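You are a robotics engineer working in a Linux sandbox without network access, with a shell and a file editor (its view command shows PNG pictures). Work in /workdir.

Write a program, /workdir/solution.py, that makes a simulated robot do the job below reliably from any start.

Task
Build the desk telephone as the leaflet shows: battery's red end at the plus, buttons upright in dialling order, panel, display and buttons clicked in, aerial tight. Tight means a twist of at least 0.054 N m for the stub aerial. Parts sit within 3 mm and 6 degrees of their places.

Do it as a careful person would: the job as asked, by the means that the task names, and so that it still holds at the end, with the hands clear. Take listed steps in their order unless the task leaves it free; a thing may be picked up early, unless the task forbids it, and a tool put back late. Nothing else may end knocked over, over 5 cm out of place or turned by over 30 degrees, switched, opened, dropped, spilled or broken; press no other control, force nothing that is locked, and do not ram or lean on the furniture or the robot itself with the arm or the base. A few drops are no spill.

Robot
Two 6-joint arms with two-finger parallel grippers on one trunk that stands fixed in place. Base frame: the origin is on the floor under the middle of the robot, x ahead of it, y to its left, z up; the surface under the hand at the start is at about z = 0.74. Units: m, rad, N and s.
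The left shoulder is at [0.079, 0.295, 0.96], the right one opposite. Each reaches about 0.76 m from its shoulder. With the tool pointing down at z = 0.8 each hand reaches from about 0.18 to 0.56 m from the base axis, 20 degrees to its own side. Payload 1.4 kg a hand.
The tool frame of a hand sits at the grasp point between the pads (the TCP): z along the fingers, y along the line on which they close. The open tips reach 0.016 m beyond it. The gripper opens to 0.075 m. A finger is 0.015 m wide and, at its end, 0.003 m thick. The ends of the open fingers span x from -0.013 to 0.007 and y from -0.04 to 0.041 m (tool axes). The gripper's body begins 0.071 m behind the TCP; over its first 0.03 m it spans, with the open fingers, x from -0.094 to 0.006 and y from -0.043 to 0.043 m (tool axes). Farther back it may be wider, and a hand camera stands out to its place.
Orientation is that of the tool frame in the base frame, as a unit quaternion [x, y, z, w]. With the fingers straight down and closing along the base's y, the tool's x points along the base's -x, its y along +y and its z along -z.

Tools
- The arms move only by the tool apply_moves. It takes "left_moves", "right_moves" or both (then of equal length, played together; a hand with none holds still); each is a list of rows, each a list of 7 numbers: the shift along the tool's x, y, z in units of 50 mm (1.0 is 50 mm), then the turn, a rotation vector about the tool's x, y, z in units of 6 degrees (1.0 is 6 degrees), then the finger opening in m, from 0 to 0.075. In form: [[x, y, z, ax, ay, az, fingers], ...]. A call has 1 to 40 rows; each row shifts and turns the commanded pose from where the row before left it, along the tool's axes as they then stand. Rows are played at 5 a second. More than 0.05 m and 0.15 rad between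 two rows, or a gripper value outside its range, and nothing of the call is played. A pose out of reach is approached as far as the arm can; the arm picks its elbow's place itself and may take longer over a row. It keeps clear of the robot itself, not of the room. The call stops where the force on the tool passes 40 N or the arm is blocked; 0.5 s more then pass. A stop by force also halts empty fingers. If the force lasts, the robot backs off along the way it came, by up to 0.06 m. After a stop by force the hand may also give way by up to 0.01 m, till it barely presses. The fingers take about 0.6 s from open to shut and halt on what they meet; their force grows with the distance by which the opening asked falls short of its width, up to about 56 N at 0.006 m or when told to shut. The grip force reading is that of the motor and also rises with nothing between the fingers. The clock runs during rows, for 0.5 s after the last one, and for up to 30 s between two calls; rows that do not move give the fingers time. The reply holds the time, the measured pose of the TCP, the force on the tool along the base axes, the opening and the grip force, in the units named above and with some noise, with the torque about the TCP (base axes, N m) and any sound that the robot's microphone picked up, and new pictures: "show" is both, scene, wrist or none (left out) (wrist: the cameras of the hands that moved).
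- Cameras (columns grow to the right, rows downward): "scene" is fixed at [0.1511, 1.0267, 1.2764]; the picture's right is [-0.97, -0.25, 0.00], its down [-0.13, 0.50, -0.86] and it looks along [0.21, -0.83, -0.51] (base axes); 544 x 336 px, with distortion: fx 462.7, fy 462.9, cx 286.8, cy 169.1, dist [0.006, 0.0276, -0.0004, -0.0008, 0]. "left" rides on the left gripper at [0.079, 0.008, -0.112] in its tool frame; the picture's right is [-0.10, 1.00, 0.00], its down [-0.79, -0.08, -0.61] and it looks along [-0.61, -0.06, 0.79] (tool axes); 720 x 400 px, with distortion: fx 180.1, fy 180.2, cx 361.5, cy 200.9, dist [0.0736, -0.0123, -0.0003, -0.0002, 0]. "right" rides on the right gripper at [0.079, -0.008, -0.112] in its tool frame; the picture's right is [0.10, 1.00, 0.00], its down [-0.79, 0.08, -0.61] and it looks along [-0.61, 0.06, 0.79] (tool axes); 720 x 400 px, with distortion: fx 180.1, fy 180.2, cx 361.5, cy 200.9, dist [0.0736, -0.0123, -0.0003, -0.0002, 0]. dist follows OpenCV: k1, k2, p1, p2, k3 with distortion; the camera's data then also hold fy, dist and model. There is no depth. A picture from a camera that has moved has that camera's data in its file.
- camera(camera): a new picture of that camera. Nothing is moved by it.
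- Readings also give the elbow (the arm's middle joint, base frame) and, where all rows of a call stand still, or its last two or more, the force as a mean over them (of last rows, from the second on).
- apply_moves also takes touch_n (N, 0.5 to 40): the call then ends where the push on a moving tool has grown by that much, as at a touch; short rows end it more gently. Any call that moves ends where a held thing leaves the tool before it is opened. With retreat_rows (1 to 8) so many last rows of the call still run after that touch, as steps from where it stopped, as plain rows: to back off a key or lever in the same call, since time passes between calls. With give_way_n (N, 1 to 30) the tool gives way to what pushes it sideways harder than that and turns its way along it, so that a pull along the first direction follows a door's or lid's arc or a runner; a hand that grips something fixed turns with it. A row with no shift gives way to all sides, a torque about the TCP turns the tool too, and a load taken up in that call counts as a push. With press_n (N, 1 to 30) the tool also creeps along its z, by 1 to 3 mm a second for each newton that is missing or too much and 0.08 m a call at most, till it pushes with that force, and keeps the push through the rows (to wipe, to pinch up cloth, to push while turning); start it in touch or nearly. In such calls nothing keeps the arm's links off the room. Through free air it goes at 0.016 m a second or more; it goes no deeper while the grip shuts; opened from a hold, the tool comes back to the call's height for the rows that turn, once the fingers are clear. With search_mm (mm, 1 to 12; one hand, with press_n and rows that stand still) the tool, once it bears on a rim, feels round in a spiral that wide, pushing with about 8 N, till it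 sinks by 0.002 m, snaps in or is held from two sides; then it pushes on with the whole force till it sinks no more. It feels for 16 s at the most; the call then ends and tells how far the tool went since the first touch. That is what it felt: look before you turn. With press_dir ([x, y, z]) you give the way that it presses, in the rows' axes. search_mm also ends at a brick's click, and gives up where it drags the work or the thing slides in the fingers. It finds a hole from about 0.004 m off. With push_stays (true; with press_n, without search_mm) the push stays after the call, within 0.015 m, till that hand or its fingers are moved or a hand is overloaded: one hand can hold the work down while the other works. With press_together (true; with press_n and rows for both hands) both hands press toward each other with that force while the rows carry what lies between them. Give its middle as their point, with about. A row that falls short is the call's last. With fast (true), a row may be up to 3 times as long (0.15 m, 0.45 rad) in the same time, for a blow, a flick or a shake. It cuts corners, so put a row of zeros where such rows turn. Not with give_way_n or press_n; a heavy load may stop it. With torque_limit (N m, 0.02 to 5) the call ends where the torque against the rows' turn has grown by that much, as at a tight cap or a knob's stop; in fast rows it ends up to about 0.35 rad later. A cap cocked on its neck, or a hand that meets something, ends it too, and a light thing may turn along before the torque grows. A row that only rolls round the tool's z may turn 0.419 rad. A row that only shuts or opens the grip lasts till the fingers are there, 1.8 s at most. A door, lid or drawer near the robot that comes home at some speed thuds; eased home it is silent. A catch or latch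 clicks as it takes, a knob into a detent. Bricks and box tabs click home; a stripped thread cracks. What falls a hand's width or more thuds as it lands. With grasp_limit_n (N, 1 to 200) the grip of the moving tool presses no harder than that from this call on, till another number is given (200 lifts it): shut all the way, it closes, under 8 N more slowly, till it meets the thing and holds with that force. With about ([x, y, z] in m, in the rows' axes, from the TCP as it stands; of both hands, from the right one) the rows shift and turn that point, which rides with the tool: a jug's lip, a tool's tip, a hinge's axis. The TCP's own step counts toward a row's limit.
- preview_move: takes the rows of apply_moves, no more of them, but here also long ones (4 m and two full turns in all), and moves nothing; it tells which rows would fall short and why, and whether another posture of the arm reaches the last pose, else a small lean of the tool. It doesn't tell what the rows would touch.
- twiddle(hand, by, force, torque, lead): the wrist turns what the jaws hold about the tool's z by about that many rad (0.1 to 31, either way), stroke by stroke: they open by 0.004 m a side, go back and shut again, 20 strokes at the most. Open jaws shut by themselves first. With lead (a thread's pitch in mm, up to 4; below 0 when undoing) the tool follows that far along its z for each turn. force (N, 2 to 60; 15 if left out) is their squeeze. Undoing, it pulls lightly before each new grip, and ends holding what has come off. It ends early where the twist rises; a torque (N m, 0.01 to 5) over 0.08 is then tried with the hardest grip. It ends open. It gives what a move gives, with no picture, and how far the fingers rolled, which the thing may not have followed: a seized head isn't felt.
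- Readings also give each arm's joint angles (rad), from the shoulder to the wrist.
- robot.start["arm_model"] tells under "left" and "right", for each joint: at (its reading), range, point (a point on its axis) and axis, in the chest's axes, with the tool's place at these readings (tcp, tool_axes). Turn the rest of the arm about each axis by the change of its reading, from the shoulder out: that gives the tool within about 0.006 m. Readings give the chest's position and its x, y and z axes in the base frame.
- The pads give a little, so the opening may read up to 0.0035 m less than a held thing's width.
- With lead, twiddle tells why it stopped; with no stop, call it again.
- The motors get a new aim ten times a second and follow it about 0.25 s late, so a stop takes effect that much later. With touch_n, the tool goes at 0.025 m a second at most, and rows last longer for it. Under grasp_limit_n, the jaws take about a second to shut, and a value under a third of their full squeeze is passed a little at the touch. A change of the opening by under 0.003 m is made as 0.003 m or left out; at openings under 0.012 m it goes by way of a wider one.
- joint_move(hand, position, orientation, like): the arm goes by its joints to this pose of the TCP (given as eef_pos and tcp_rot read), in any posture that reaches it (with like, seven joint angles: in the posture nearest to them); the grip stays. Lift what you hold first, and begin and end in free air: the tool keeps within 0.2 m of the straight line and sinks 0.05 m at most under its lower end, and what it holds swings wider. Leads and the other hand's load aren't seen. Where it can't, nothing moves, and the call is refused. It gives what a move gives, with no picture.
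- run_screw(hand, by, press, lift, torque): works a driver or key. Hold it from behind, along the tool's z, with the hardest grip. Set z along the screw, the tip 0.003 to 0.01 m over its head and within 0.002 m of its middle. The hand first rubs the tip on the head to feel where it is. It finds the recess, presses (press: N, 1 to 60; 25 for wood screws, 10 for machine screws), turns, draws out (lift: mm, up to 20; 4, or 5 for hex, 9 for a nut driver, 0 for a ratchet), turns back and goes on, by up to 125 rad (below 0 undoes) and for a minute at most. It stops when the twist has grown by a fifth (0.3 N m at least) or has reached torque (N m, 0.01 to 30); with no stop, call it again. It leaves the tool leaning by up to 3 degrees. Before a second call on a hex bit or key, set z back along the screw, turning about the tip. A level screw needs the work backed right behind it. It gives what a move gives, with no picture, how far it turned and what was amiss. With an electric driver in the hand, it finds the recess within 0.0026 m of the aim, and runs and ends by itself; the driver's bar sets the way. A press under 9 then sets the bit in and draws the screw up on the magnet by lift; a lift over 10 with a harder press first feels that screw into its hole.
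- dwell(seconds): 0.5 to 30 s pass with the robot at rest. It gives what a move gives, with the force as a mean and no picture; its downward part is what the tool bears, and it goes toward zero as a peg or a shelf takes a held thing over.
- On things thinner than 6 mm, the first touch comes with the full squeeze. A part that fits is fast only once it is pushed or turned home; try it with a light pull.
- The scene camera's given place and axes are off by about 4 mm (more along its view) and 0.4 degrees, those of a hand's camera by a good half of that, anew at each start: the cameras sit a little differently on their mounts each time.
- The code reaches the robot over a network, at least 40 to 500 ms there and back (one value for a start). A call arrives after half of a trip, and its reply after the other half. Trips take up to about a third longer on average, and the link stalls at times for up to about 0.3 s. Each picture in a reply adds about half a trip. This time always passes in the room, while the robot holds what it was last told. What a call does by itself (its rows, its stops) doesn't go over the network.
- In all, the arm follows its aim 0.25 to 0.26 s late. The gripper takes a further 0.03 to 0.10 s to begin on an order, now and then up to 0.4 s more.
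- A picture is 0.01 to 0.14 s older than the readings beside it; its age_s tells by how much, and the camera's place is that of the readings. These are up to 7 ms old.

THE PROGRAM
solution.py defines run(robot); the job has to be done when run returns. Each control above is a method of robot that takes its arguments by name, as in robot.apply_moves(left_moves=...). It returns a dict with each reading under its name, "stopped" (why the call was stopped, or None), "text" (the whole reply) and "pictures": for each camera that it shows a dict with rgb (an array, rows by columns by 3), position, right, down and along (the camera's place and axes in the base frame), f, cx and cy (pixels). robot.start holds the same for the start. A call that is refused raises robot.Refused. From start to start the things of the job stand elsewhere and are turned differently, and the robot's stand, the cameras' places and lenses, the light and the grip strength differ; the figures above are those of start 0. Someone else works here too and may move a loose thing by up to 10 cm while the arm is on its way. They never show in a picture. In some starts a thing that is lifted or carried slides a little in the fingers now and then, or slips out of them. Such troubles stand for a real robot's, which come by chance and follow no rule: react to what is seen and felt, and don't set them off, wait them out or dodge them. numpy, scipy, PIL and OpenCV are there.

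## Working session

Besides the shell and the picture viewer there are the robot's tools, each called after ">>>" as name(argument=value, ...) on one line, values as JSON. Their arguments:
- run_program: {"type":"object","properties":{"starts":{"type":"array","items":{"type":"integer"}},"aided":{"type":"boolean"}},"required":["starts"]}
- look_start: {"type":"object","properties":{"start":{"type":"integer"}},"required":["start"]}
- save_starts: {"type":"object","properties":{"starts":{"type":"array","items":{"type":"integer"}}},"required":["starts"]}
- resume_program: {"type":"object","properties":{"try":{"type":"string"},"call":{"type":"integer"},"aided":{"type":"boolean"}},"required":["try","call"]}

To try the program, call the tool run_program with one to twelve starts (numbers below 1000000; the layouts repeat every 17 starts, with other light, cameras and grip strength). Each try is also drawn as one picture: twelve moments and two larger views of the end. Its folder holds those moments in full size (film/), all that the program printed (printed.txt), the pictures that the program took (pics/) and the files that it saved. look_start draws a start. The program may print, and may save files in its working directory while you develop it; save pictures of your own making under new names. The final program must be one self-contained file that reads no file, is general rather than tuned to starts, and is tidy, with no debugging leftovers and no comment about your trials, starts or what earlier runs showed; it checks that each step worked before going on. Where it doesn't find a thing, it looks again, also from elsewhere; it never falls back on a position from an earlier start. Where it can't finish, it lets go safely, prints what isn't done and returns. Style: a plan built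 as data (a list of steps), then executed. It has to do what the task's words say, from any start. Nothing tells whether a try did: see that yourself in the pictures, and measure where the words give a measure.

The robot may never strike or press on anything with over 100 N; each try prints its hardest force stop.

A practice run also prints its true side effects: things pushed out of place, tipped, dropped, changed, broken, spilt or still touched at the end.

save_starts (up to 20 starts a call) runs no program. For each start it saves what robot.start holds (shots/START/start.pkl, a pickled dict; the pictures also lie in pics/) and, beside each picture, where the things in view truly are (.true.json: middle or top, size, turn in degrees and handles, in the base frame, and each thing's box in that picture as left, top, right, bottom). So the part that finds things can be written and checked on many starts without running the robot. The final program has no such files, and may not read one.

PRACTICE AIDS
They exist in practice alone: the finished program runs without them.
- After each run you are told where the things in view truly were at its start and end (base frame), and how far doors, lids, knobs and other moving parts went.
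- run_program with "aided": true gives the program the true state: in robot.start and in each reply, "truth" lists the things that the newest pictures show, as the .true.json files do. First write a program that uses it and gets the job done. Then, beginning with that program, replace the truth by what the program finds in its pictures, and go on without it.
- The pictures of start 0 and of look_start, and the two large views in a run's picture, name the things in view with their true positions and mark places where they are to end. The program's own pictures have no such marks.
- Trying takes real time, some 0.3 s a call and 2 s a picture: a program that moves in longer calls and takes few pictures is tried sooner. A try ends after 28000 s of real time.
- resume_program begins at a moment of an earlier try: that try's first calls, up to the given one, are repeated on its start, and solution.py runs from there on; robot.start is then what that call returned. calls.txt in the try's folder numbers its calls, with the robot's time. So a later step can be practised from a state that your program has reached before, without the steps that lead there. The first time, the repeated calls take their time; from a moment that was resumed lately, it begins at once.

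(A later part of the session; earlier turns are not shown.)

```bash
cd /workdir; grep -v 'press \|sway\|held ' runs/056_start31/notes.txt | sed -n '/STEP fit the panel/,$p' | cut -c1-210 | head -60
```

```text
#180 STEP fit the panel
#180 hop panel 0.72 None 0.0 [0 0]
#183       seen mat 0.54 [0. 0.] cam [-0.1  0.1  1.2 -0.3 -0.2 -0. ] pane:56 hand:50 [ 0.  0. -0.]
#183  take panel left lean 19 sup 0.56 [ 0.3 -0.2  0.5  0.4  0.3  0.1]
#187       seen mat 0.57 [0. 0.] cam [ 0.4  0.8  0.1 -0.   0.1  0.2] pane:56 hand:42 [ 0.  0. -0.]
#187    grip [ 0.3  0.5  0.1  0.1 -0.1  0.3] w 39.1 sup 0.56 [ 0.   0.1 -0.1  0.2 -0.1  0.4] sz 0.43
#191 SLIPPED panel [ 0.36 -0.06  0.8 ] 0.0 
#191 TROUBLE fit the panel dropped for a test
#195       seen mat 0.46 [0. 0.] cam [-0.7 -0.2 -0.7  0.1  0.  -0.1] base:19 5:71 6:69 7:64 9:71 *:71 [-2.2  0.2 -1.1]
#197       seen mat 0.65 [1. 0.] cam [-1.3 -0.3 -0.3 -0.1 -0.2 -0.1] base:16 7:75 #:61 [ 0.2 -0.1 -0. ]
#199       seen mat 0.69 [0. 0.] cam [ 0.5  0.6  0.5 -0.  -0.1  0.2] base:27 [ 0.1 -0.   0. ]
#199 Finder 
#199 HeapFinder 0.68/0.49 0.21/0.19 0.18/0.27 0.17/0.20
#199   found panel [ 0.36 -0.06  0.78] True [0.04 0.   1.  ]
#201       seen mat 0.53 [0. 0.] cam [ 0.8 -0.3 -0.3  0.   0.1  0. ] base:57 pane:52 7:75 #:64 [-0.3 -0.3 -0. ]
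#201  check base 0.00 [-0.42 -0.18 -0.21]
#203       seen mat 0.67 [ 0. -1.] cam [ 0.4 -0.6  0.7  0.1 -0.1 -0.1] pane:48 5:85 7:75 #:69 None
#205       seen mat 0.33 [0. 1.] cam [-1.4  0.3  0.2  0.1 -0.  -0.2] pane:49 5:70 6:65 None
#207       seen mat 0.73 [1. 0.] cam [-0.7 -0.8 -1.   0.2  0.1 -0.2] pane:51 #:78 None
#207 Finder 
#207 Finder 
#207 Finder 
#207 Finder 
#209       seen mat 0.55 [0. 0.] cam [ 1.  -0.2 -0.5  0.  -0.1  0.1] pane:53 hand:80 None
#211       seen mat 0.67 [0. 0.] cam [-0.9 -0.9  0.3  0.1  0.1 -0.1] hand:81 None
#213       seen mat 0.37 [0. 0.] cam [ 0.1  1.1 -1.2 -0.  -0.   0.1] hand:72 None
#215       seen mat 0.78 [0. 0.] cam [ 0.5  0.   0.2 -0.1 -0.1  0.1] hand:72 None
#217       seen mat 0.68 [0. 1.] cam [-0.4 -1.3 -0.2  0.2 -0.1 -0.1] pane:56 None
#219       seen mat 0.41 [ 0. -2.] cam [ 0.5  0.2  0.8 -0.2  0.   0. ] pane:51 hand:76 None
#221       seen mat 0.72 [0. 2.] cam [-0.7 -1.5 -0.2 -0.3 -0.2 -0.1] pane:51 None
#224       seen mat 0.72 [0. 1.] cam [ 0.7 -0.7  0.3 -0.1  0.  -0.2] pane:75 disp:86 1:74 3:66 call:86 4:77 8:70 9:63 *:79 0:93 None
#226       seen mat 0.91 [0. 0.] cam [ 0.   0.8  0.3 -0.   0.2  0.1] disp:72 aeri:91 1:84 2:85 3:95 call:92 4:89 8:82 None
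#228       seen mat 0.47 [0. 0.] cam [ 0.2 -1.3  0.5 -0.1  0.2 -0.1] pane:71 disp:78 aeri:83 2:74 3:81 4:79 6:86 7:75 None
#230       seen mat 0.92 [0. 1.] cam [ 0.2 -0.8 -0.7  0.1  0.  -0.1] disp:84 aeri:76 1:80 2:75 3:96 call:82 4:81 8:75 9:81 0:74 None
#232       seen mat 0.87 [ 0. -1.] cam [-0.8  0.9 -0.4 -0.1 -0.1  0.3] pane:71 1:74 4:84 5:95 6:63 9:89 #:69 None
#234       seen mat 0.66 [0. 0.] cam [-0.1 -0.3  0.4  0.   0.1 -0. ] pane:74 aeri:75 2:92 4:90 7:95 #:78 None
#236       seen mat 0.91 [0. 0.] cam [-0.7  0.3 -0.2  0.2 -0.2  0.1] pane:68 5:82 6:81 7:81 #:78 None
#236 Finder 0.14/0.10 0.10/0.09 0.10/0.12 0.10/0.05
#239       seen mat 0.70 [0. 0.] cam [-0.8 -0.9 -0.4 -0.   0.1  0. ]  None
#239 Finder 0.12/0.10 0.09/0.09 0.09/0.08 0.09/0.09
#242       seen mat 0.54 [ 0. -1.] cam [-0.2 -1.2 -0.2  0.1 -0.   0. ] hand:86 None
#244       seen mat 0.71 [0. 0.] cam [-0.7  0.3  0.3  0.1  0.1  0.1] hand:78 None
#244 Finder 0.09/0.09 0.09/0.06 0.09/0.06 0.08/0.06
#247       seen mat 0.77 [0. 0.] cam [ 0.8  0.3  1.2 -0.1  0.1  0.1] disp:72 3:71 call:78 8:73 None
#249       seen mat 0.86 [0. 0.] cam [-0.7 -1.2  0.6  0.  -0.  -0. ] disp:69 aeri:79 1:70 3:72 call:76 8:67 0:68 None
#249 Finder 0.09/0.05 0.09/0.09 0.08/0.01 0.08/0.05
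#249 TROUBLE fit the panel can't find the base
#253       seen mat 0.85 [ 0. -1.] cam [-0.4  0.9  0.7 -0.1 -0.   0.4] pane:66 5:82 None
#255       seen mat 0.77 [ 1. -1.] cam [-0.5  0.6 -0.1 -0.2 -0.   0.1] pane:71 7:72 #:79 None
#257       seen mat 0.76 [0. 0.] cam [ 0.  -0.2 -0.4 -0.1  0.2 -0.3] pane:63 4:82 7:84 #:74 None
#257 Finder 0.07/0.15
#259       seen mat 0.59 [0. 1.] cam [ 0.7 -0.8  0.2 -0.1 -0.1 -0.1] pane:65 4:89 5:82 6:66 7:80 #:76 None
#259 Finder 0.06/0.13
#261       seen mat 0.64 [ 0. -1.] cam [-1.   1.4  0.7  0.3  0.   0.3] pane:72 5:94 7:84 None
#261 Finder 
#261 Finder 
#264       seen mat 0.54 [0. 0.] cam [ 0.4 -0.   0.2  0.  -0.1  0. ] hand:80 None
#266       seen mat 0.66 [0. 0.] cam [-0.2 -0.3  0.9 -0.1  0.   0.1] hand:79 None
#268       seen mat 0.37 [0. 0.] cam [ 0.2  1.1 -1.3  0.  -0.   0. ] hand:72 None
#270       seen mat 0.76 [1. 0.] cam [ 0.3  0.1 -0.3 -0.2 -0.2  0.1] hand:71 None
```

```bash
cd /workdir; grep -v 'seen mat\|press \|sway\|held \|sight off\|settled\|kin ' runs/056_start20/notes.txt | sed -n '/STEP fit button 6/,/STEP fit button 7/p' | cut -c1-170 | head -150
```

```text
#496 STEP fit button 6
#499  study button 6 [99.  0.] 1 seen
#499 hop button 6 4.42 147 0.0 [111.  12.]
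#502  take button 6 right lean 30 sup 0.86 [ 0.4  0.1 -0.   0.1 -0.4  0.9]
#507    grip [ 1.  -0.3  0.2  0.2 -0.2 -0.3] w 16.0 sup 0.76 [-1.5 -0.   0.5  0.1  0.  -0.1] sz 0.30
#512    put z -0.1 2.66 tilt 90
#516    lies 0.82 [ 0.3 -0.5  0.1  0.4 -0.1  0.6]
#516 hop button 6 2.28 58 0.0 [111.  12.]
#519  take button 6 left lean 40 sup 0.85 [ 0.5 -0.3  0.4  1.  -2.2 -1.1]
#523    grip [ 0.1 -0.1  0.7 -0.1 -0.1 -0.1] w 19.0 sup 0.67 [-0.3 -0.  -0.1  0.  -0.  -0. ] sz 0.44
#528    put z -1.2 1.67 tilt 10
#532    lies 0.60 [-2.5 -1.9  0.   0.  -0.3  0.1]
#534  study button 6 [6. 6.] 1 seen
#534 hop button 6 0.02 None 0.0 [18. 18.]
#536  take button 6 left lean 1 sup 0.90 [ 0.2 -0.1 -0.  -1.3  2.6 -0. ]
#541    grip [-0.5 -0.6 -0.3 -0.  -0.1 -0.5] w 18.9 sup 0.75 [ 1.   0.  -0.  -0.  -0.1  0. ] sz 0.31
#545 SLIPPED button 6 [0.43 0.07 0.82] 0.0 
#545 TROUBLE fit button 6 dropped for a test
#553 Finder 0.22/0.15
#553 HeapFinder 0.51/0.29 0.37/0.10 0.32/0.46 0.32/0.00
#557 Finder 0.18/0.20 0.16/0.19
#557 HeapFinder 0.58/0.35 0.37/0.12 0.32/0.00 0.31/0.15
#565 Finder 
#565 HeapFinder 0.56/0.25 0.30/0.04 0.30/0.07 0.26/0.13
#569 Finder 
#569 HeapFinder 0.56/0.23 0.33/0.04 0.32/0.03 0.30/0.12
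#598 Finder 0.29/0.28 0.25/0.19 0.24/0.20 0.23/0.22
#598 HeapFinder 0.48/0.17 0.38/0.13 0.34/0.06 0.31/0.17
#602 Finder 0.23/0.22 0.22/0.23 0.22/0.21 0.21/0.21
#602 HeapFinder 0.49/0.15 0.29/0.04 0.29/0.22 0.28/0.19
#611 Finder 0.20/0.21 0.20/0.21 0.19/0.22 0.19/0.24
#611 HeapFinder 0.49/0.22 0.35/0.18 0.31/0.07 0.28/0.05
#619 Finder 0.26/0.16 0.23/0.17 0.23/0.16 0.22/0.15
#619 HeapFinder 0.52/0.14 0.36/0.19 0.32/0.04 0.29/0.08
#619 TROUBLE fit button 6 can't find the button 6
#625 Finder 
#625 HeapFinder 0.61/0.34 0.33/0.55 0.31/0.07 0.31/0.06
#625   found button 6 [0.43 0.06 0.81] True [ 0.02 -0.03  1.  ]
#627  study button 6 [0. 0.] 1 seen
#627 hop button 6 0.02 None 0.0 [12. 12.]
#629  take button 6 left lean 2 sup 0.76 [-0.5 -0.5  0.1 -0.8  0.7 -1.2]
#633    grip [ 0.4  0.3  0.1  0.3 -0.1 -0.4] w 19.0 sup 0.35 [ 0.5 -0.1  0.   0.1  0.  -0.1] sz 0.31
#635 TROUBLE fit button 6 the button 6 sits badly in the fingers
#637  check button 6 0.44 [-2.18 -5.4   0.18]
#637 hop button 6 0.00 None 0.0 [24. 24.]
#639  take button 6 left lean 3 sup 0.46 [-0.   0.   0.   0.  -0.2 -2.9]
#644 TROUBLE fit button 6 the fingers missed the button 6
#648  check button 6 0.33 [-5.1   1.4   0.06]
#654 Finder 0.15/0.25 0.14/0.23 0.06/0.07
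#654 HeapFinder 0.53/0.26 0.53/0.00 0.52/0.18 0.46/0.55
#654   found button 6 [0.44 0.09 0.79] True [-0.07  0.56  0.83]
#656  study button 6 [0. 0.] 1 seen
#658  study button 6 [12.  0.] 1 seen
#658 hop button 6 4.64 31 0.0 [24.  0.]
#661  take button 6 left lean 16 sup 0.58 [-0.1 -0.1  0.   0.3 -0.3  0.3]
#665    grip [ 0.9 -0.6  3.7 -0.   0.1  0.1] w 18.9 sup 0.41 [ 0.1  0.  -0.1 -0.  -0.   0. ] sz 0.36
#670    put z 2.2 7.33 tilt 89
#675    lies 0.59 [ 4.6 -5.7  0.2  0.5  0.3 -1.8]
#677  check button 6 0.63 [-4.92  6.12 -0.09]
#680  study button 6 [36.  0.] 1 seen
#682  study button 6 [36.  0.] 1 seen
#682 hop button 6 2.50 50 0.0 [36.  0.]
#684  take button 6 right lean 33 sup 0.66 [-0.8  0.2 -0.1  0.1 -0.8  3. ]
#689    grip [-0.3  0.7 -0.1 -0.   0.2  0.2] w 19.2 sup 0.44 [-1.3 -0.   0.4  0.  -0.  -0.1] sz 0.34
#694    put z -0.3 1.61 tilt 20
#697    lies 0.79 [-3.3  2.5  0.  -0.7 -1.1 -1.1]
#699  study button 6 [1. 1.] 1 seen
#701  study button 6 [11.  0.] 1 seen
#701 hop button 6 4.58 67 0.0 [11.  0.]
#703  take button 6 right lean 41 sup 0.74 [-0.3  0.1  0.  -0.  -0.   2.3]
#707    grip [-0.   0.2  0.8  0.2  0.   0.4] w 18.9 sup 0.48 [ 0.3 -0.1  0.3  0.   0.   0. ] sz 0.40
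#712    put z 1.3 6.19 tilt 99
#717    lies 0.70 [ 3.4 -4.4  0.4  0.6  0.6  1.3]
#719  study button 6 [30.  0.] 1 seen
#721  study button 6 [18.  0.] 1 seen
#723  study button 6 [6. 0.] 1 seen
#723 hop button 6 2.41 59 0.0 [18.  0.]
#725  take button 6 right lean 30 sup 0.79 [-4.1  5.9 -0.   0.  -0.1 -0.8]
#730    grip [ 0.2  0.1  0.   0.   0.2 -0.4] w 19.0 sup 0.55 [-0.3  0.  -0.2  0.   0.  -0. ] sz 0.42
#735    put z 0.2 2.0 tilt 10
#739    lies 0.55 [ 1.3  1.3  0.  -0.3 -0.1 -0.5]
#741  study button 6 [6. 0.] 1 seen
#743  study button 6 [6. 0.] 1 seen
#743 hop button 6 4.62 41 0.0 [6. 0.]
#745  take button 6 right lean 49 sup 0.49 [-0.2  0.4 -0.2  1.  -0.6  3.3]
#751    grip [ 0.3  0.7  0.1  0.1 -0.2  0.2] w 18.9 sup 0.50 [ 0.5 -0.1  0.5  0.1 -0.  -0.1] sz 0.35
#756    put z 0.1 1.73 tilt 90
#759    lies 0.72 [ 2.3 -1.2 -0.3 -1.1 -1.8 -1.1]
#761  study button 6 [6. 0.] 1 seen
#763  study button 6 [6. 0.] 1 seen
#765  study button 6 [6. 0.] 1 seen
#765 hop button 6 2.32 22 0.0 [18.  0.]
#767  take button 6 right lean 27 sup 0.82 [-0.6  0.1 -0.   0.1 -0.   2.2]
#771    grip [ 0.   0.   0.  -0.   0.6 -0.1] w 18.9 sup 0.62 [ 0.2 -0.   0.1  0.   0.  -0.1] sz 0.33
#776    put z -0.6 4.32 tilt 19
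#780    lies 0.47 [ 1.5  1.5  0.1 -0.8  0.3 -0.7]
#782  check button 6 0.53 [-4.69 -5.85 -0.2 ]
#784  study button 6 [6. 0.] 1 seen
#784 hop button 6 4.57 5 0.0 [18.  0.]
#786  take button 6 right lean 49 sup 0.51 [ 0.8  3.1  0.  -0.9  0.1 11.1]
#791    grip [-0.9 -0.5  0.5  0.1  0.2  0. ] w 18.9 sup 0.50 [ 0.7  0.1  0.2 -0.  -0.   0. ] sz 0.35
#796    put z 1.6 2.61 tilt 89
#800    lies 0.61 [-0.7  0.3 -0.  -0.4 -0.4 -1.6]
#802  study button 6 [18.  0.] 1 seen
#804  study button 6 [6. 0.] 1 seen
#806  study button 6 [6. 0.] 1 seen
#808  study button 6 [6. 0.] 1 seen
#808 hop button 6 2.28 22 0.0 [6. 0.]
#810  take button 6 right lean 41 sup 0.78 [ 2.8 -1.2  0.3 -1.1 -1.9 -0.1]
#816    grip [ 0.3  0.7  1.5 -0.4 -0.7  0.3] w 19.0 sup 0.41 [ 0.3 -0.   0.3  0.  -0.  -0. ] sz 0.34
#821    put z -0.5 2.2 tilt 8
#825    lies 0.70 [-4.8 -6.5 -0.3  0.6 -1.3 -0.4]
#825 TROUBLE fit button 6 the button 6 does not come to lie as it is needed
#829  check button 6 0.72 [3.25 4.99 0.39]
#831  study button 6 [6. 0.] 1 seen
#833  study button 6 [6. 0.] 1 seen
#833 hop button 6 4.53 5 0.0 [18.  0.]
#835  take button 6 right lean 46 sup 0.53 [ 3.3  2.2 -0.  -0.5 -0.8 -5.1]
#840    grip [ 0.7 -0.9 -0.5  0.1 -0.2 -0.3] w 19.0 sup 0.62 [ 0.   0.   0.  -0.  -0.1  0. ] sz 0.31
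#845    put z -0.5 1.69 tilt 88
#848    lies 0.80 [ 1.3 -1.5 -0.3 -1.3 -2.1 -1.2]
#850  study button 6 [18.  0.] 1 seen
#852  study button 6 [6. 0.] 1 seen
#854  study button 6 [6. 0.] 1 seen
#854 hop button 6 2.28 59 0.0 [18.  0.]
#856  take button 6 right lean 27 sup 0.80 [-0.2  0.2  0.1  0.1 -0.1 -0.5]
#860    grip [-0.6 -0.4 -0.5  0.1  0.3 -0.1] w 18.9 sup 0.72 [-0.3  0.  -0.2 -0.   0.   0. ] sz 0.33
#865    put z 0.4 2.19 tilt 10
#869    lies 0.55 [ 0.7  0.9 -0.1 -0.2 -0.4 -1.9]
#871  study button 6 [6. 0.] 1 seen
#873  study button 6 [6. 0.] 1 seen
#873 hop button 6 4.65 41 0.0 [6. 0.]
#875  take button 6 right lean 40 sup 0.47 [2.6 2.5 0.  0.3 0.8 2. ]
#880    grip [ 0.1  0.1  0.  -0.3 -0.3 -0. ] w 18.9 sup 0.46 [ 0.1 -0.  -0.   0.  -0.  -0.1] sz 0.29
#885    put z -0.4 1.82 tilt 100
#888    lies 0.80 [ 2.  -0.9 -0.4 -1.2 -2.2 -0. ]
#890  study button 6 [6. 0.] 1 seen
#892  study button 6 [6. 0.] 1 seen
#894  study button 6 [6. 0.] 1 seen
#894 hop button 6 2.31 22 0.0 [18.  0.]
#896  take button 6 right lean 27 sup 0.83 [-0.3 -0.1 -0.   0.  -0.  -0.2]
#900    grip [-0.1  0.2  0.8  0.2  0.1 -0.1] w 18.9 sup 0.74 [ 0.1 -0.   0.  -0.   0.   0. ] sz 0.31
#905    put z 0.4 1.78 tilt 20
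#909    lies 0.47 [ 1.3  2.   0.1 -0.5  0.7 -0.4]
#911  check button 6 0.53 [-4.59 -6.04 -0.17]
#913  study button 6 [6. 0.] 1 seen
#913 hop button 6 4.59 5 0.0 [18.  0.]
#915  take button 6 right lean 49 sup 0.50 [ 1.9  3.7  0.1 -0.   0.1  4.7]
#921    grip [-0.1 -1.  -1.   0.3  0.  -0.1] w 18.9 sup 0.58 [ 1.  -0.1 -0.   0.1  0.  -0.1] sz 0.31
#926    put z -0.4 1.86 tilt 89
```

```bash
cd /workdir; cat src/ka_read.py; sed -n '/^class Part/,$p' src/g_parts.py; grep -n "BUTTON" src/g_parts.py; cat dev/pv.py | head -30
```

```text
# ---------------------------------------------------------------- reading the buttons

# The signs on the buttons' tops in cells of half a millimetre; each of them is underlined.
SIGNS = {"1 2 3 4 5 6": """
.....++.... ...++++.... ....+++.... .......++.. ..+++++++.. .....++....
...+###.... ..######+.. ..+######.. .....+###+. .+#######+. ...+####+..
.+#####.... .###+++##+. .##+...##+. .....####+. .+#+....... ..+##++##+.
.#+.+##.... .##+...###. .++....+##. ....+####+. .+#+....... .+#+....+..
....+##.... .......+##. .......+##. ...+#+###+. .+#+....... .##........
....+##.... .......##+. .......##.. ...##++##+. .+#++++.... .##..++....
....+##.... ......+##.. ....++##... ..##+..##+. .+#######.. .##+####+..
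....+##.... .....+##... ....####... .+#+...##+. .+#+...+#+. .###+++##+.
....+##.... ....###.... .......##+. .##+..+##+. ........##. .##+...+##.
....+##.... ...##+..... ........##. +###++####+ ........##. .##.....##.
....+##.... ..##+...... ........##. ########### ........##. .##.....##.
....+##.... .###+...... .##....+##. .....+###+. .##....+##. .+#+...+##.
.+++###+++. .####++###. .+##+.+##+. ......+##+. .+##+++##.. ..##+.+##+.
.+########+ +#########. ...#####... .......##.. ...+###+... ...+####+..
""", "7 8 9 * 0 #": """
.+++++++++. ....+++.... ....+++.... ........... ....+++.... ...........
+#########. ..#######.. ..######+.. ........... ..+#####+.. ....#...+#.
.+++++####. .+##...##+. .###+++##+. ........... ..##+.+##.. ....#...++.
......+##+. .##+...+##. .##+...+##. ........... .+#+...+#+. ...++...#+.
......+##.. .##+...+##. .##....+##. ....+#+.... .##.....##. .++##+++##+
......##+.. ..##...##.. .##....+##. ....+#+.... .##.....##. .+###++##+.
.....+##... ...##+##... .##+...###. ....+#+.... .##.....##. ...#...++..
.....##+... ..+#####+.. .+##+++###. +#++###++#+ .##.....##. ...#...++..
....+##.... .+##...##+. ..+####+##. +#########+ .##.....##. ..+#...#+..
....##+.... .##.....##. ....++..##. ..++###++.. .##.....##. +#########.
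...+##..... .##.....##. .......+#+. ...#####... .##.....##. .+#+..##+..
...+##..... .##+...+##. .+#+...##+. ..+##+##+.. .+#+...+#+. ..#...++...
...##+..... .+##+.+##+. .+##+++##.. .+##+.+##+. ..##+++##.. .+#...#+...
...##+..... ...#####... ...####+... ..+#...#+.. ...+###+... .++...#....
""", "call": """
............+++............
........+++#####+++........
....+++#############+++....
...+###################+...
..+#####################+..
..+#####################+..
.+#######+++++++++#######+.
.+#####++.........++#####+.
.#####+.............+#####.
+#####+.............+#####+
+####+...............+####+
.++##+...............+##++.
...++.................++...
...........................
"""}
FLIPS = [shift(*BUTTON.shape.middle) @ turn @ shift(*-BUTTON.shape.middle)
         for turn in (np.eye(4), spin("z", 180), spin("x", 180), spin("y", 180))]
CERTAIN = 12.0


@functools.lru_cache(maxsize=None)
def inks():
    """For each key, how much darker than the rest its top is, in 28 by 41 cells."""
    tops = {}
    for keys, drawing in SIGNS.items():
        for key, rows in zip(keys.split(), zip(*map(str.split, drawing.strip().splitlines()))):
            top, half = np.zeros((28, 41), np.float32), len(rows[0]) // 2
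            top[5:19, 20 - half:21 + half] = [[".+#".index(cell) / 2 for cell in row] for row in rows]
            top[23:25, 13:28] = [[1], [1 if key == "call" else 0.35]]
            tops[key] = top * (-1 if key == "call" else 1)
    return np.dstack([tops[key] for key in KEYS])


def legible(view, part, T):
    """The evidence for each key's sign, against a blank, on the top of a button at T (None if that doesn't show)."""
    rows, columns = np.mgrid[3:26, 5:36]
    points = apply(T, np.dstack([(columns - 20) / 2, (13.5 - rows) / 2, 17 + 0 * rows]) * MM)
    probes = points[::11, ::15].reshape(-1, 3)
    if (unit(view.T[:3, 3] - probes[4]) @ T[:3, 2] < 0.3 or not view.shows(probes).all()
            or view.hidden(probes, [part]).any()):
        return None
    pixels = view.project(probes)
    scale = np.c_[(pixels[5] - pixels[3]) / 30, (pixels[7] - pixels[1]) / 22]
    if np.linalg.svd(scale)[1][1] < 0.25:
        return None
    offsets = grid(*[range(-7, 8)] * 2)[:, ::-1] @ scale.T
    blur = np.exp(-0.5 * (offsets ** 2).sum(1) / 0.95 ** 2).reshape(15, 15)
    tops = cv2.filter2D(inks(), -1, blur / blur.sum())
    light = view.sample(points).mean(2).ravel()
    light /= np.percentile(light, 80) + 1
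    rows, columns = rows.ravel(), columns.ravel()
    shading = np.linalg.qr(np.c_[rows * 0 + 1, rows, columns, np.exp((3 - rows) / 1.5), np.exp((rows - 25) / 1.0)])[0]
    models = -np.hstack([tops[rows + down, columns + right] for down in range(-2, 3) for right in range(-2, 3)])
    light, models = (values - shading @ (shading.T @ values) for values in (light, models))
    overlaps, sizes = light @ models, (models ** 2).sum(0)
    depth = np.clip(overlaps / sizes, 0.45, 1.1)
    misfits = (light @ light - 2 * depth * overlaps + depth ** 2 * sizes).reshape(25, -1).min(0)
    grain = len(light) * 0.025 ** 2
    return len(light) * abs(np.linalg.det(scale)) / 12 * np.log((light @ light + grain) / (misfits + grain))


def read_button(view, part):
    """Adds what a picture shows to a button's evidence for each key and each of the four ways round."""
    if np.linalg.norm(view.T[:3, 3] - part.middle) > 0.25 or not view.shows(part.middle[None])[0]:
        return
    own = copy.copy(view)
    own.blockers = [body for body in view.blockers if body is not part]
    seen = Body(part.shape, part.T, spread(1.5, 1))
    seen.T = nudge(seen.T, snap([own], seen, 3)[0])
    if adjust([own], [seen], (1.5, 1, 1))[0][0] < 0.35:
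        return
    green = view.tints(view.sample(apply(seen.T, BUTTON.paint[0][0])[None], view.tones))[..., GREEN].mean()
    part.evidence[list(KEYS).index("call")] += CERTAIN * np.clip(4 * green - 1, -1, 1)
    for end in (0, 2):
        votes = [legible(own, part, seen.T @ flip) for flip in FLIPS[end:end + 2]]
        if votes[0] is not None and votes[1] is not None:
            floor = max(np.max(votes), 0) - CERTAIN
            part.evidence[:, end:end + 2] += np.maximum(np.transpose(votes), floor) - max(floor, 0)


def name_buttons(world):
    """Gives the loose buttons the names and the ways round that suit the evidence best.

    Each gets `margins`: by how much it is sure which end is its top, and which button it is and which way it faces.
    """
    loose = [part for part in world.parts.values() if part.kind is BUTTON and not part.fitted]
    places = [(part.name, part.seat) for part in loose]
    keys = [list(KEYS).index(name.split()[1]) for name, _ in places]
    scores = np.array([part.evidence.max(1)[keys] for part in loose]).reshape(len(loose), len(loose))

    def best(table):
        pairs = linear_sum_assignment(table, maximize=True)
        return pairs[1], table[pairs].sum()

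    choice, total = best(scores)
    for k, (part, j) in enumerate(zip(loose, choice)):
        part.name, part.seat = places[j]
        world.parts[part.name] = part
        way = part.evidence[keys[j]].argmax()
        part.evidence = part.evidence[:, np.arange(4) ^ way]
        part.T = part.T if part.T is None else part.T @ FLIPS[way]
        others = scores.copy()
        others[k, j] -= 1000
        own = part.evidence[keys[j]]
        part.margins = own[0] - own[2:].max(), min(own[0] - own[1:].max(), total - best(others)[1])
class Part(Body):
    """A part with its `seat` in the base's frame, which it enters `depth` (mm) before it is home.

    One that clicks in has a `spot` to press on and needs about that `push` (N). A loose one is `perched` on other
    things, or else lies `raised` so far over the mat; one that has `fallen` may be anywhere. `misses` counts the
    pictures in a row that have not borne it out, `fumbles` the times that the fingers have failed to take it, and
    `screwed` how far (rad) it is screwed on. While it lies overturned, its `kind` is the one that says how to right it.
    """

    def __init__(self, name, kind, place=None, depth=0, spot=None, push=0):
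        super().__init__(kind.shape, None)
        self.name, self.kind, self.seat, self.depth, self.spot, self.push = name, kind, place, depth * MM, spot, push
        self.fitted, self.perched, self.raised, self.leeway = False, False, 0.0, None
        self.misses, self.fumbles, self.screwed, self.last_seen, self.fallen = 0, 0, 0.0, None, False
        self.forget_sign()

    def forget_sign(self):
        """Drops the `evidence` for what is written on a button and which way round, and the `margins` that it gives."""
        self.evidence, self.margins = np.zeros((len(KEYS), 4)), (0, 0)

    def lose(self, near):
        """Forgets where the part is and how it lies, but for a point that it should be near."""
        self.T, self.last_seen, self.misses = None, near, 0
        self.fallen |= self.perched or bool(self.kind.stages)
        self.kind = next((kind for kind, overturned in OVERTURNED.items() if overturned is self.kind), self.kind)
        self.forget_sign()

    def trust(self, within):
        """Lets the part count as a landmark that lies `within` so many mm of where it is believed."""
        A = lever(pose(self.middle), self.T)
        self.leeway = A @ spread(within, within * MM / max(self.shape.radius, 0.03) / DEG) @ A.T


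def all_parts():
    parts = [Part("base", BASE), Part("speaker", SPEAKER, seat(58, -42, 5), 4),
             Part("battery", BATTERY, seat(2, -42, 5), 4), Part("board", BOARD, seat(29, 44, 9), 7),
             Part("panel", PANEL, seat(29, 0, 19.8), 4.4, seat(-2, 0.5, 14), 24),
             Part("display", DISPLAY, seat(15, 60, 33.8), 10, seat(0, 0, 18), 24),
             Part("aerial", AERIAL, seat(79, 74, 35.3), 5.5), Part("handset", HANDSET, seat(-66, 0, 16), 8)]
    parts += [Part("button " + key, BUTTON, seat(29 + x, y, 26.8), 7, seat(0, 0, 17), 13)
              for key, (x, y) in KEYS.items()]
    return {part.name: part for part in parts}
197:BUTTON = Kind(button_shape(), grips((0, 0, 8.5), "x", 20, ALL_ROUND, 0.0, 1.5)
266:    parts += [Part("button " + key, BUTTON, seat(29 + x, y, 26.8), 7, seat(0, 0, 17), 13)
"pv.py run cols zoom x0,y0,w,h n n n ... : crops of a run's pictures by call number (turned upright); dN = overlay"
import sys,glob,cv2,numpy as np,pickle
sys.path.insert(0,'/workdir/dev'); from sheet import sheet
def files(d):
    fs=[f for f in sorted(glob.glob(f'{d}/pics/*.png'),key=lambda f:int(f.split('/')[-1].split('_')[0])) if not f.split('/')[-1].startswith('000_')]
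    ns=[k for k,c in enumerate(pickle.load(open(d+'/rec.pkl','rb'))[1],1) for _ in c[2]['pictures']]
    return dict(zip(ns,fs[len(fs)-len(ns):]))
if __name__=='__main__':
    run,cols,z=sys.argv[1],int(sys.argv[2]),float(sys.argv[3]); x,y,w,h=map(int,sys.argv[4].split(',')); ims=[]
    d=glob.glob(f'/workdir/runs/{run}*')[0]; F=files(d)
    for n in sys.argv[5:]:
        if n[0]=='d':
            im=cv2.imread(glob.glob(f'{d}/dbg_{int(n[1:]):04d}.jpg')[0])[...,::-1]; im=cv2.resize(im[2*y:2*(y+h),2*x:2*(x+w)],None,fx=z/2,fy=z/2,interpolation=cv2.INTER_AREA if z<2 else cv2.INTER_CUBIC)
        else:
            im=cv2.imread(F[int(n)])[...,::-1]
            if 'scene' not in F[int(n)]: im=im[::-1,::-1]
            im=cv2.resize(im[y:y+h,x:x+w],None,fx=z,fy=z,interpolation=cv2.INTER_CUBIC)
        ims.append((255*(im/255.)**.75).astype(np.uint8))
    sheet(ims,cols,'/tmp/a.png',sys.argv[5:])
```

```bash
cd /workdir; grep -v 'seen mat\|press \|sway\|held \|sight off\|settled\|kin ' runs/056_start20/notes.txt | sed -n '/STEP fit button 6/,/STEP fit button 7/p' | cut -c1-150 | tail -32; cd dev; python pv.py 056_start20 3 2 220,100,240,180 697 699 701 717 721 739 741 743 761; cat ../src/l_route.py
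```

```text
#1035    lies 0.54 [ 2.1  0.8 -0.1 -0.  -1.1  0.9]
#1037  study button 6 [6. 0.] 1 seen
#1039  study button 6 [6. 0.] 1 seen
#1039 hop button 6 4.10 42 0.0 [6. 0.]
#1041  take button 6 right lean 41 sup 0.47 [ 2.8  2.   0.1 -0.1  0.8 -0.1]
#1047    grip [-0.   1.2 -0.  -0.3  0.1  0.1] w 18.9 sup 0.48 [ 0.3 -0.  -0.3  0.   0.  -0. ] sz 0.28
#1052    put z 0.5 1.39 tilt 110
#1055    lies 0.80 [ 1.  -1.5 -0.   0.   0.  -0.2]
#1057  study button 6 [6. 0.] 1 seen
#1059  study button 6 [6. 0.] 1 seen
#1061  study button 6 [6. 0.] 1 seen
#1063  study button 6 [6. 0.] 1 seen
#1063 hop button 6 1.74 None 0.0 [6. 0.]
#1066  take button 6 left lean 50 sup 0.50 [ 4.3 -7.7  0.2 -0.2 -0.  -3.1]
#1071    grip [ 0.1 -0.4  0.2 -0.1 -0.1 -0. ] w 19.2 sup 0.24 [-0.8  0.   0.3  0.  -0.  -0. ] sz 0.45
#1073 TROUBLE fit button 6 the button 6 sits badly in the fingers
#1077  study button 6 [2. 2.] 1 seen
#1079  study button 6 [2. 2.] 1 seen
#1082  study button 6 [10.  0.] 1 seen
#1084  study button 6 [10.  0.] 1 seen
#1084 hop button 6 2.30 59 0.0 [10.  0.]
#1086  take button 6 right lean 30 sup 0.35 [ 4.4 -4.1  0.   0.  -0.   1.7]
#1090 TROUBLE fit button 6 the fingers missed the button 6
#1094  check button 6 0.14 [-2.38 -2.18 -0.17]
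#1100 Finder 0.72/0.71 0.13/0.26 0.13/0.18 0.10/0.21
#1100   found button 6 [ 0.39 -0.07  0.75] False [ 0.   -0.03  1.  ]
#1102  study button 6 [0. 0.] 1 seen
#1102 hop button 6 0.10 None 0.0 [12. 12.]
#1105  take button 6 left lean 12 sup 0.83 [ 0.2 -0.2  0.  -1.6 -0.9  0.4]
#1109    grip [ 0.9  0.8  0.1 -0.  -0.2 -0. ] w 19.0 sup 0.42 [-0.3 -0.1  0.   0.  -0.   0. ] sz 0.37
#1123    done button 6 0.93 [ 0.1  0.1  1.2 -4.3  0.6 -0.1] 1.6 ['snap']
#1123 STEP fit button 7


# ---------------------------------------------------------------- choosing grips, and places to grip anew

HOVER = 0.03
SPANS = range(30, 106, 15)
Hop = collections.namedtuple("Hop", "cost arm start grip rise end release")


class Stuck(Trouble):
    """No grip will do for a part as it lies."""


def effort(world, arm, relief, kind, poses, spare, seated=False):
    """For each pose of a part and each of its grips, what it costs the arm to hold it so (inf where it can't).

    The fingers are taken to stand `spare` (m) wider than the part.
    """
    tools = poses[:, None] @ kind.tools
    lean = np.degrees(np.arccos(np.clip(-tools[..., 2, 2], -1, 1)))
    steepest = (2 if kind is AERIAL else 32) if seated else (60 if kind is AERIAL or kind.stages else 46)
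    steepest, costs = steepest + 4 * world.daring * (steepest > 2), np.full(lean.shape, np.inf)
    rise = shift(z=0.055 / (1 + world.daring) if kind is AERIAL and seated else HOVER)
    level = abs(tools[..., 2, 1]) < 0.4 + 0.1 * world.daring
    for width in np.unique(kind.widths):
        index = np.nonzero((lean < steepest) & level & (kind.widths == width))
        q, room = arm.calibration.postures(tools[index])
        room += 0.04 * world.daring
        index, q, room = tuple(i[room > 0.02] for i in index), q[room > 0.02], room[room > 0.02]
        if len(q):
            room = np.minimum(room, arm.calibration.postures(rise @ tools[index])[1] + 0.04 * world.daring)
            free = relief.clearance(arm, tools[index], q, min(OPEN, width + spare)) + 0.0015 * world.daring
            cost = ((1.0 if seated else 0.4) * (lean[index] / 40) ** 2 + 8 * np.maximum(0, 0.25 - room) ** 2
                    + 0.3 * np.maximum(0, 1 - free / 0.004) + kind.costs[index[1]])
            costs[index] = np.where((room > 0.01) & (free > (-0.001 if seated else 0.0005)), cost, np.inf)
    return costs


def makeshift(part):
    """A kind whose grips close on a level line round a part as it now lies, whatever they meet there."""
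    points, ways = apply(part.T, np.r_[part.shape.points, part.shape.bulk]), []
    for yaw, pitch, along, rise in grid(range(0, 360, 15), (-25, 0, 25), (-0.012, 0, 0.012), (-0.003, 0.002, 0.007)):
        tool = flat_pose(*part.middle + rise * UP, yaw) @ spin("y", 180 - pitch) @ shift(along, 0, -TIP)
        x, y, z = apply(inverse(tool), points).T
        pinched = y[(abs(x) < 0.009) & (z < TIP)]
        if len(pinched) and np.ptp(pinched) < 0.064 and z[abs(x) < 0.009].min() < TIP - 0.005:
            ways.append((inverse(part.T) @ tool @ shift(y=(pinched.min() + pinched.max()) / 2),
                         np.ceil(np.ptp(pinched) / 0.003) * 0.003, 15 * np.ptp(pinched) + 30 * (abs(along) + rise)))
    return Kind(part.shape, ways)


def free_places(world, relief, part):
    """Poses on the mat where the part can be set down: as it lies now, or on a side that is nearer to upright."""
    shape = part.shape
    now = laid_flat(shape, part.T)
    sides = [laid_flat(shape, T) for T in (np.eye(4), spin("x", 90), spin("x", -90))]
    stages = [grounded(shape, spin("y", degrees)) for degrees in part.kind.stages]
    sides = [now] * int(now[2, 2] < 0.5) + (stages or sides[:3 if now[2, 2] < -0.5 else 1])
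    step, turn = (0.025, 20) if stages or part.kind in (BUTTON, AERIAL, SPEAKER) else (0.015, 15)
    spots = grid(np.arange(-0.15, 0.1, step), np.arange(-0.405, 0.41, step)) + world.mat.T[:2, 3]
    turns = np.array([spin("z", yaw) for yaw in range(0, 360, turn)])
    poses = (np.array([shift(x, y, MAT_TOP) for x, y in spots])[:, None] @ turns).reshape(-1, 4, 4)
    places = []
    for side in sides:
        side = shift(*-apply(side, shape.middle)[:2]) @ side
        bulk = grid(*(np.linspace(a, b, 2 + int((b - a) / 0.02)) for a, b in zip(shape.low, shape.high)))
        outline = np.unique(np.round(apply(side, bulk) * [1, 1, 0], 4), axis=0)
        borne = outline * (0.4 if part.kind in (BOARD, DISPLAY) else 1.0)
        corners = borne @ poses[:, :3, :3].transpose(0, 2, 1) + poses[:, None, :3, 3] - world.mat.T[:3, 3]
        on_mat = (abs(corners[..., :2]) < MAT.high[:2] + (0.006 if part is world.phone else -0.008)).all((1, 2))
        places.append(poses[on_mat & (relief.over("coarse", poses, outline) > -MM)] @ shift(z=-MAT_TOP) @ side)
    return np.concatenate(places)


def toppling(kind, costs):
    """Setting-down costs, given that a part may be let go leaning a little. Also returns the grips to pose by."""
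    options = costs[:, kind.neighbours] + kind.tilts / 40
    return options.min(2), kind.neighbours[np.arange(costs.shape[1]), options.argmin(2)]


def first_hop(world, part, goal, seated=True):
    """The first of the fewest and easiest carries that bring a part to a goal, or an overturned one upright.

    `start` and `end` are the part's poses before and after the carry. A part that lies among other things may be
    taken higher up than usual, by `rise`. `release` is None if the carry ends at the goal, else the grip whose tool
    pose is used to set the part down.
    """
    kind, arms = part.kind, list(world.arms.values())
    reliefs = [world.relief(arm, but=[part]) for arm in arms]
    starts, goals = part.T @ kind.twins, goal @ kind.twins

    def table(poses, spare, seated=False):
        return np.array([effort(world, arm, relief, kind, poses, spare, seated) for arm, relief in zip(arms, reliefs)])

    rises = np.arange(4 if part.perched else 1) * 0.002
    picking = np.array([table(shift(z=rise) @ starts, 0.012) + 150 * rise for rise in rises])
    picking, rises, ending = picking.min(0), rises[picking.argmin(0)], table(goals, 0.004, seated)
    if kind.stages:
        ending[:] = np.inf
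    elif not np.isfinite(ending.min()):
        raise Trouble(f"no hand gets at the place for the {part.name}")
    holding, ends, releases = ending.min(1), goals[ending.argmin(1)], np.full(ending.shape[::2], -1)
    if (picking.min(1) + holding).min() > 1.8:
        places = free_places(world, world.relief(None, but=[part]), part)
        spots = places[:, :2, 3]
        detour = np.linalg.norm(spots - part.T[:2, 3], axis=1) + np.linalg.norm(spots - goal[:2, 3], axis=1)
        crowded = reliefs[0].maps["links"][reliefs[0].cells(places[:, :3, 3])] > MAT_TOP + MM
        taking = table(places, 0.012)
        setting, posed = map(np.array, zip(*(toppling(kind, costs) for costs in taking)))
        for _ in range(3):
            onward = (taking + holding[:, None]).min((0, 2))
            if len(kind.twins) > 2:
                spot = np.unique(spots.round(3), axis=0, return_inverse=True)[1]
                onward = minimum(onward, spot, spot)
            if kind.stages:
                onward[places[:, 2, 2] > 0.5] = 0
            total = setting + (onward + 1.0 + detour + 0.15 * crowded)[:, None]
            best, better = total.argmin(1), total.min(1) < holding
            holding = np.minimum(holding, total.min(1))
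            ends[better] = places[best[better]]
            releases[better] = np.take_along_axis(posed, best[:, None], 1)[:, 0][better]
    total = picking + holding[:, None]
    a, twin, grip = np.unravel_index(total.argmin(), total.shape)
    if not np.isfinite(total.min()):
        raise Stuck(f"no way is open to move the {part.name}")
    release = releases[a, grip] if releases[a, grip] >= 0 else None
    return Hop(total.min(), arms[a], starts[twin], grip, rises[a, twin, grip], ends[a, grip], release)


def stroke_efforts(world, arm, relief, seats):
    """For strokes of each of the `SPANS`, each pose of the aerial's seat and each of its twins, taken clockwise: what
    it costs the arm to turn the aerial on from there."""
    poses = (seats[:, None] @ AERIAL.twins[::-1]).reshape(-1, 4, 4)
    costs = effort(world, arm, relief, AERIAL, poses, 0.018, True)[:, 0].reshape(len(seats), -1)
    return np.array([np.max([np.roll(costs, -k, axis=1) for k in range(span // 15 + 1)], axis=0) + 45 / (span - 10)
                     for span in SPANS])


def bench_place(world):
    """The place for the base where the hands get at all the seats most easily, or None if it is best left alone."""
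    phone, arms = world.phone, list(world.arms.values())
    bare = Relief(world.mat, [])
    places = np.concatenate([[phone.T], free_places(world, world.relief(None, but=[phone]), phone)])
    costs = np.min([stroke_efforts(world, arm, bare, places @ world.parts["aerial"].seat)[1:].min((0, 2))
                    for arm in arms], axis=0)
    for name in ("speaker", "battery", "board", "panel", "display", "handset",
                 "button 1", "button call", "button *", "button #"):
        part, open_ = world.parts[name], np.isfinite(costs)
        weight = 3 if part.kind is BUTTON else 1
        seats = places[open_] @ part.seat
        twins = part.kind.twins[::max(1, len(part.kind.twins) // 8)]
        efforts = np.array([[effort(world, arm, bare, part.kind, seats @ twin, 0.004, True).min(1) for twin in twins]
                            for arm in arms])
        costs[open_] += weight * efforts.min((0, 1))
    note('bench', len(places), 'now %.2f' % costs[0], 'best', np.sort(costs)[:3])  #D
    costs[1:] += 0.7 + np.linalg.norm(places[1:, :2, 3] - phone.T[:2, 3], axis=1)
    order = np.argsort(costs)
    firsts = np.unique([round(yaw_of(T)) for T in places[order]], return_index=True)[1]
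    best, board = (np.inf, 0), world.parts["board"]
    for k in order[np.sort(firsts)][:10]:
        if costs[k] >= best[0]:
            break
        try:
            cost = costs[k] + (first_hop(world, phone, places[k], False).cost if k else 0)
            phone.T = places[k]
            best = min(best, (cost + first_hop(world, board, phone.T @ board.seat).cost, k))
            note('   choice', k, places[k][:2, 3], round(yaw_of(places[k])), round(costs[k], 2), round(cost, 2), best)  #D
        except Trouble:
            continue
        finally:
            phone.T = places[0]
    k = best[1] if np.isfinite(best[0]) else order[0]
    return places[k] if k else None
```

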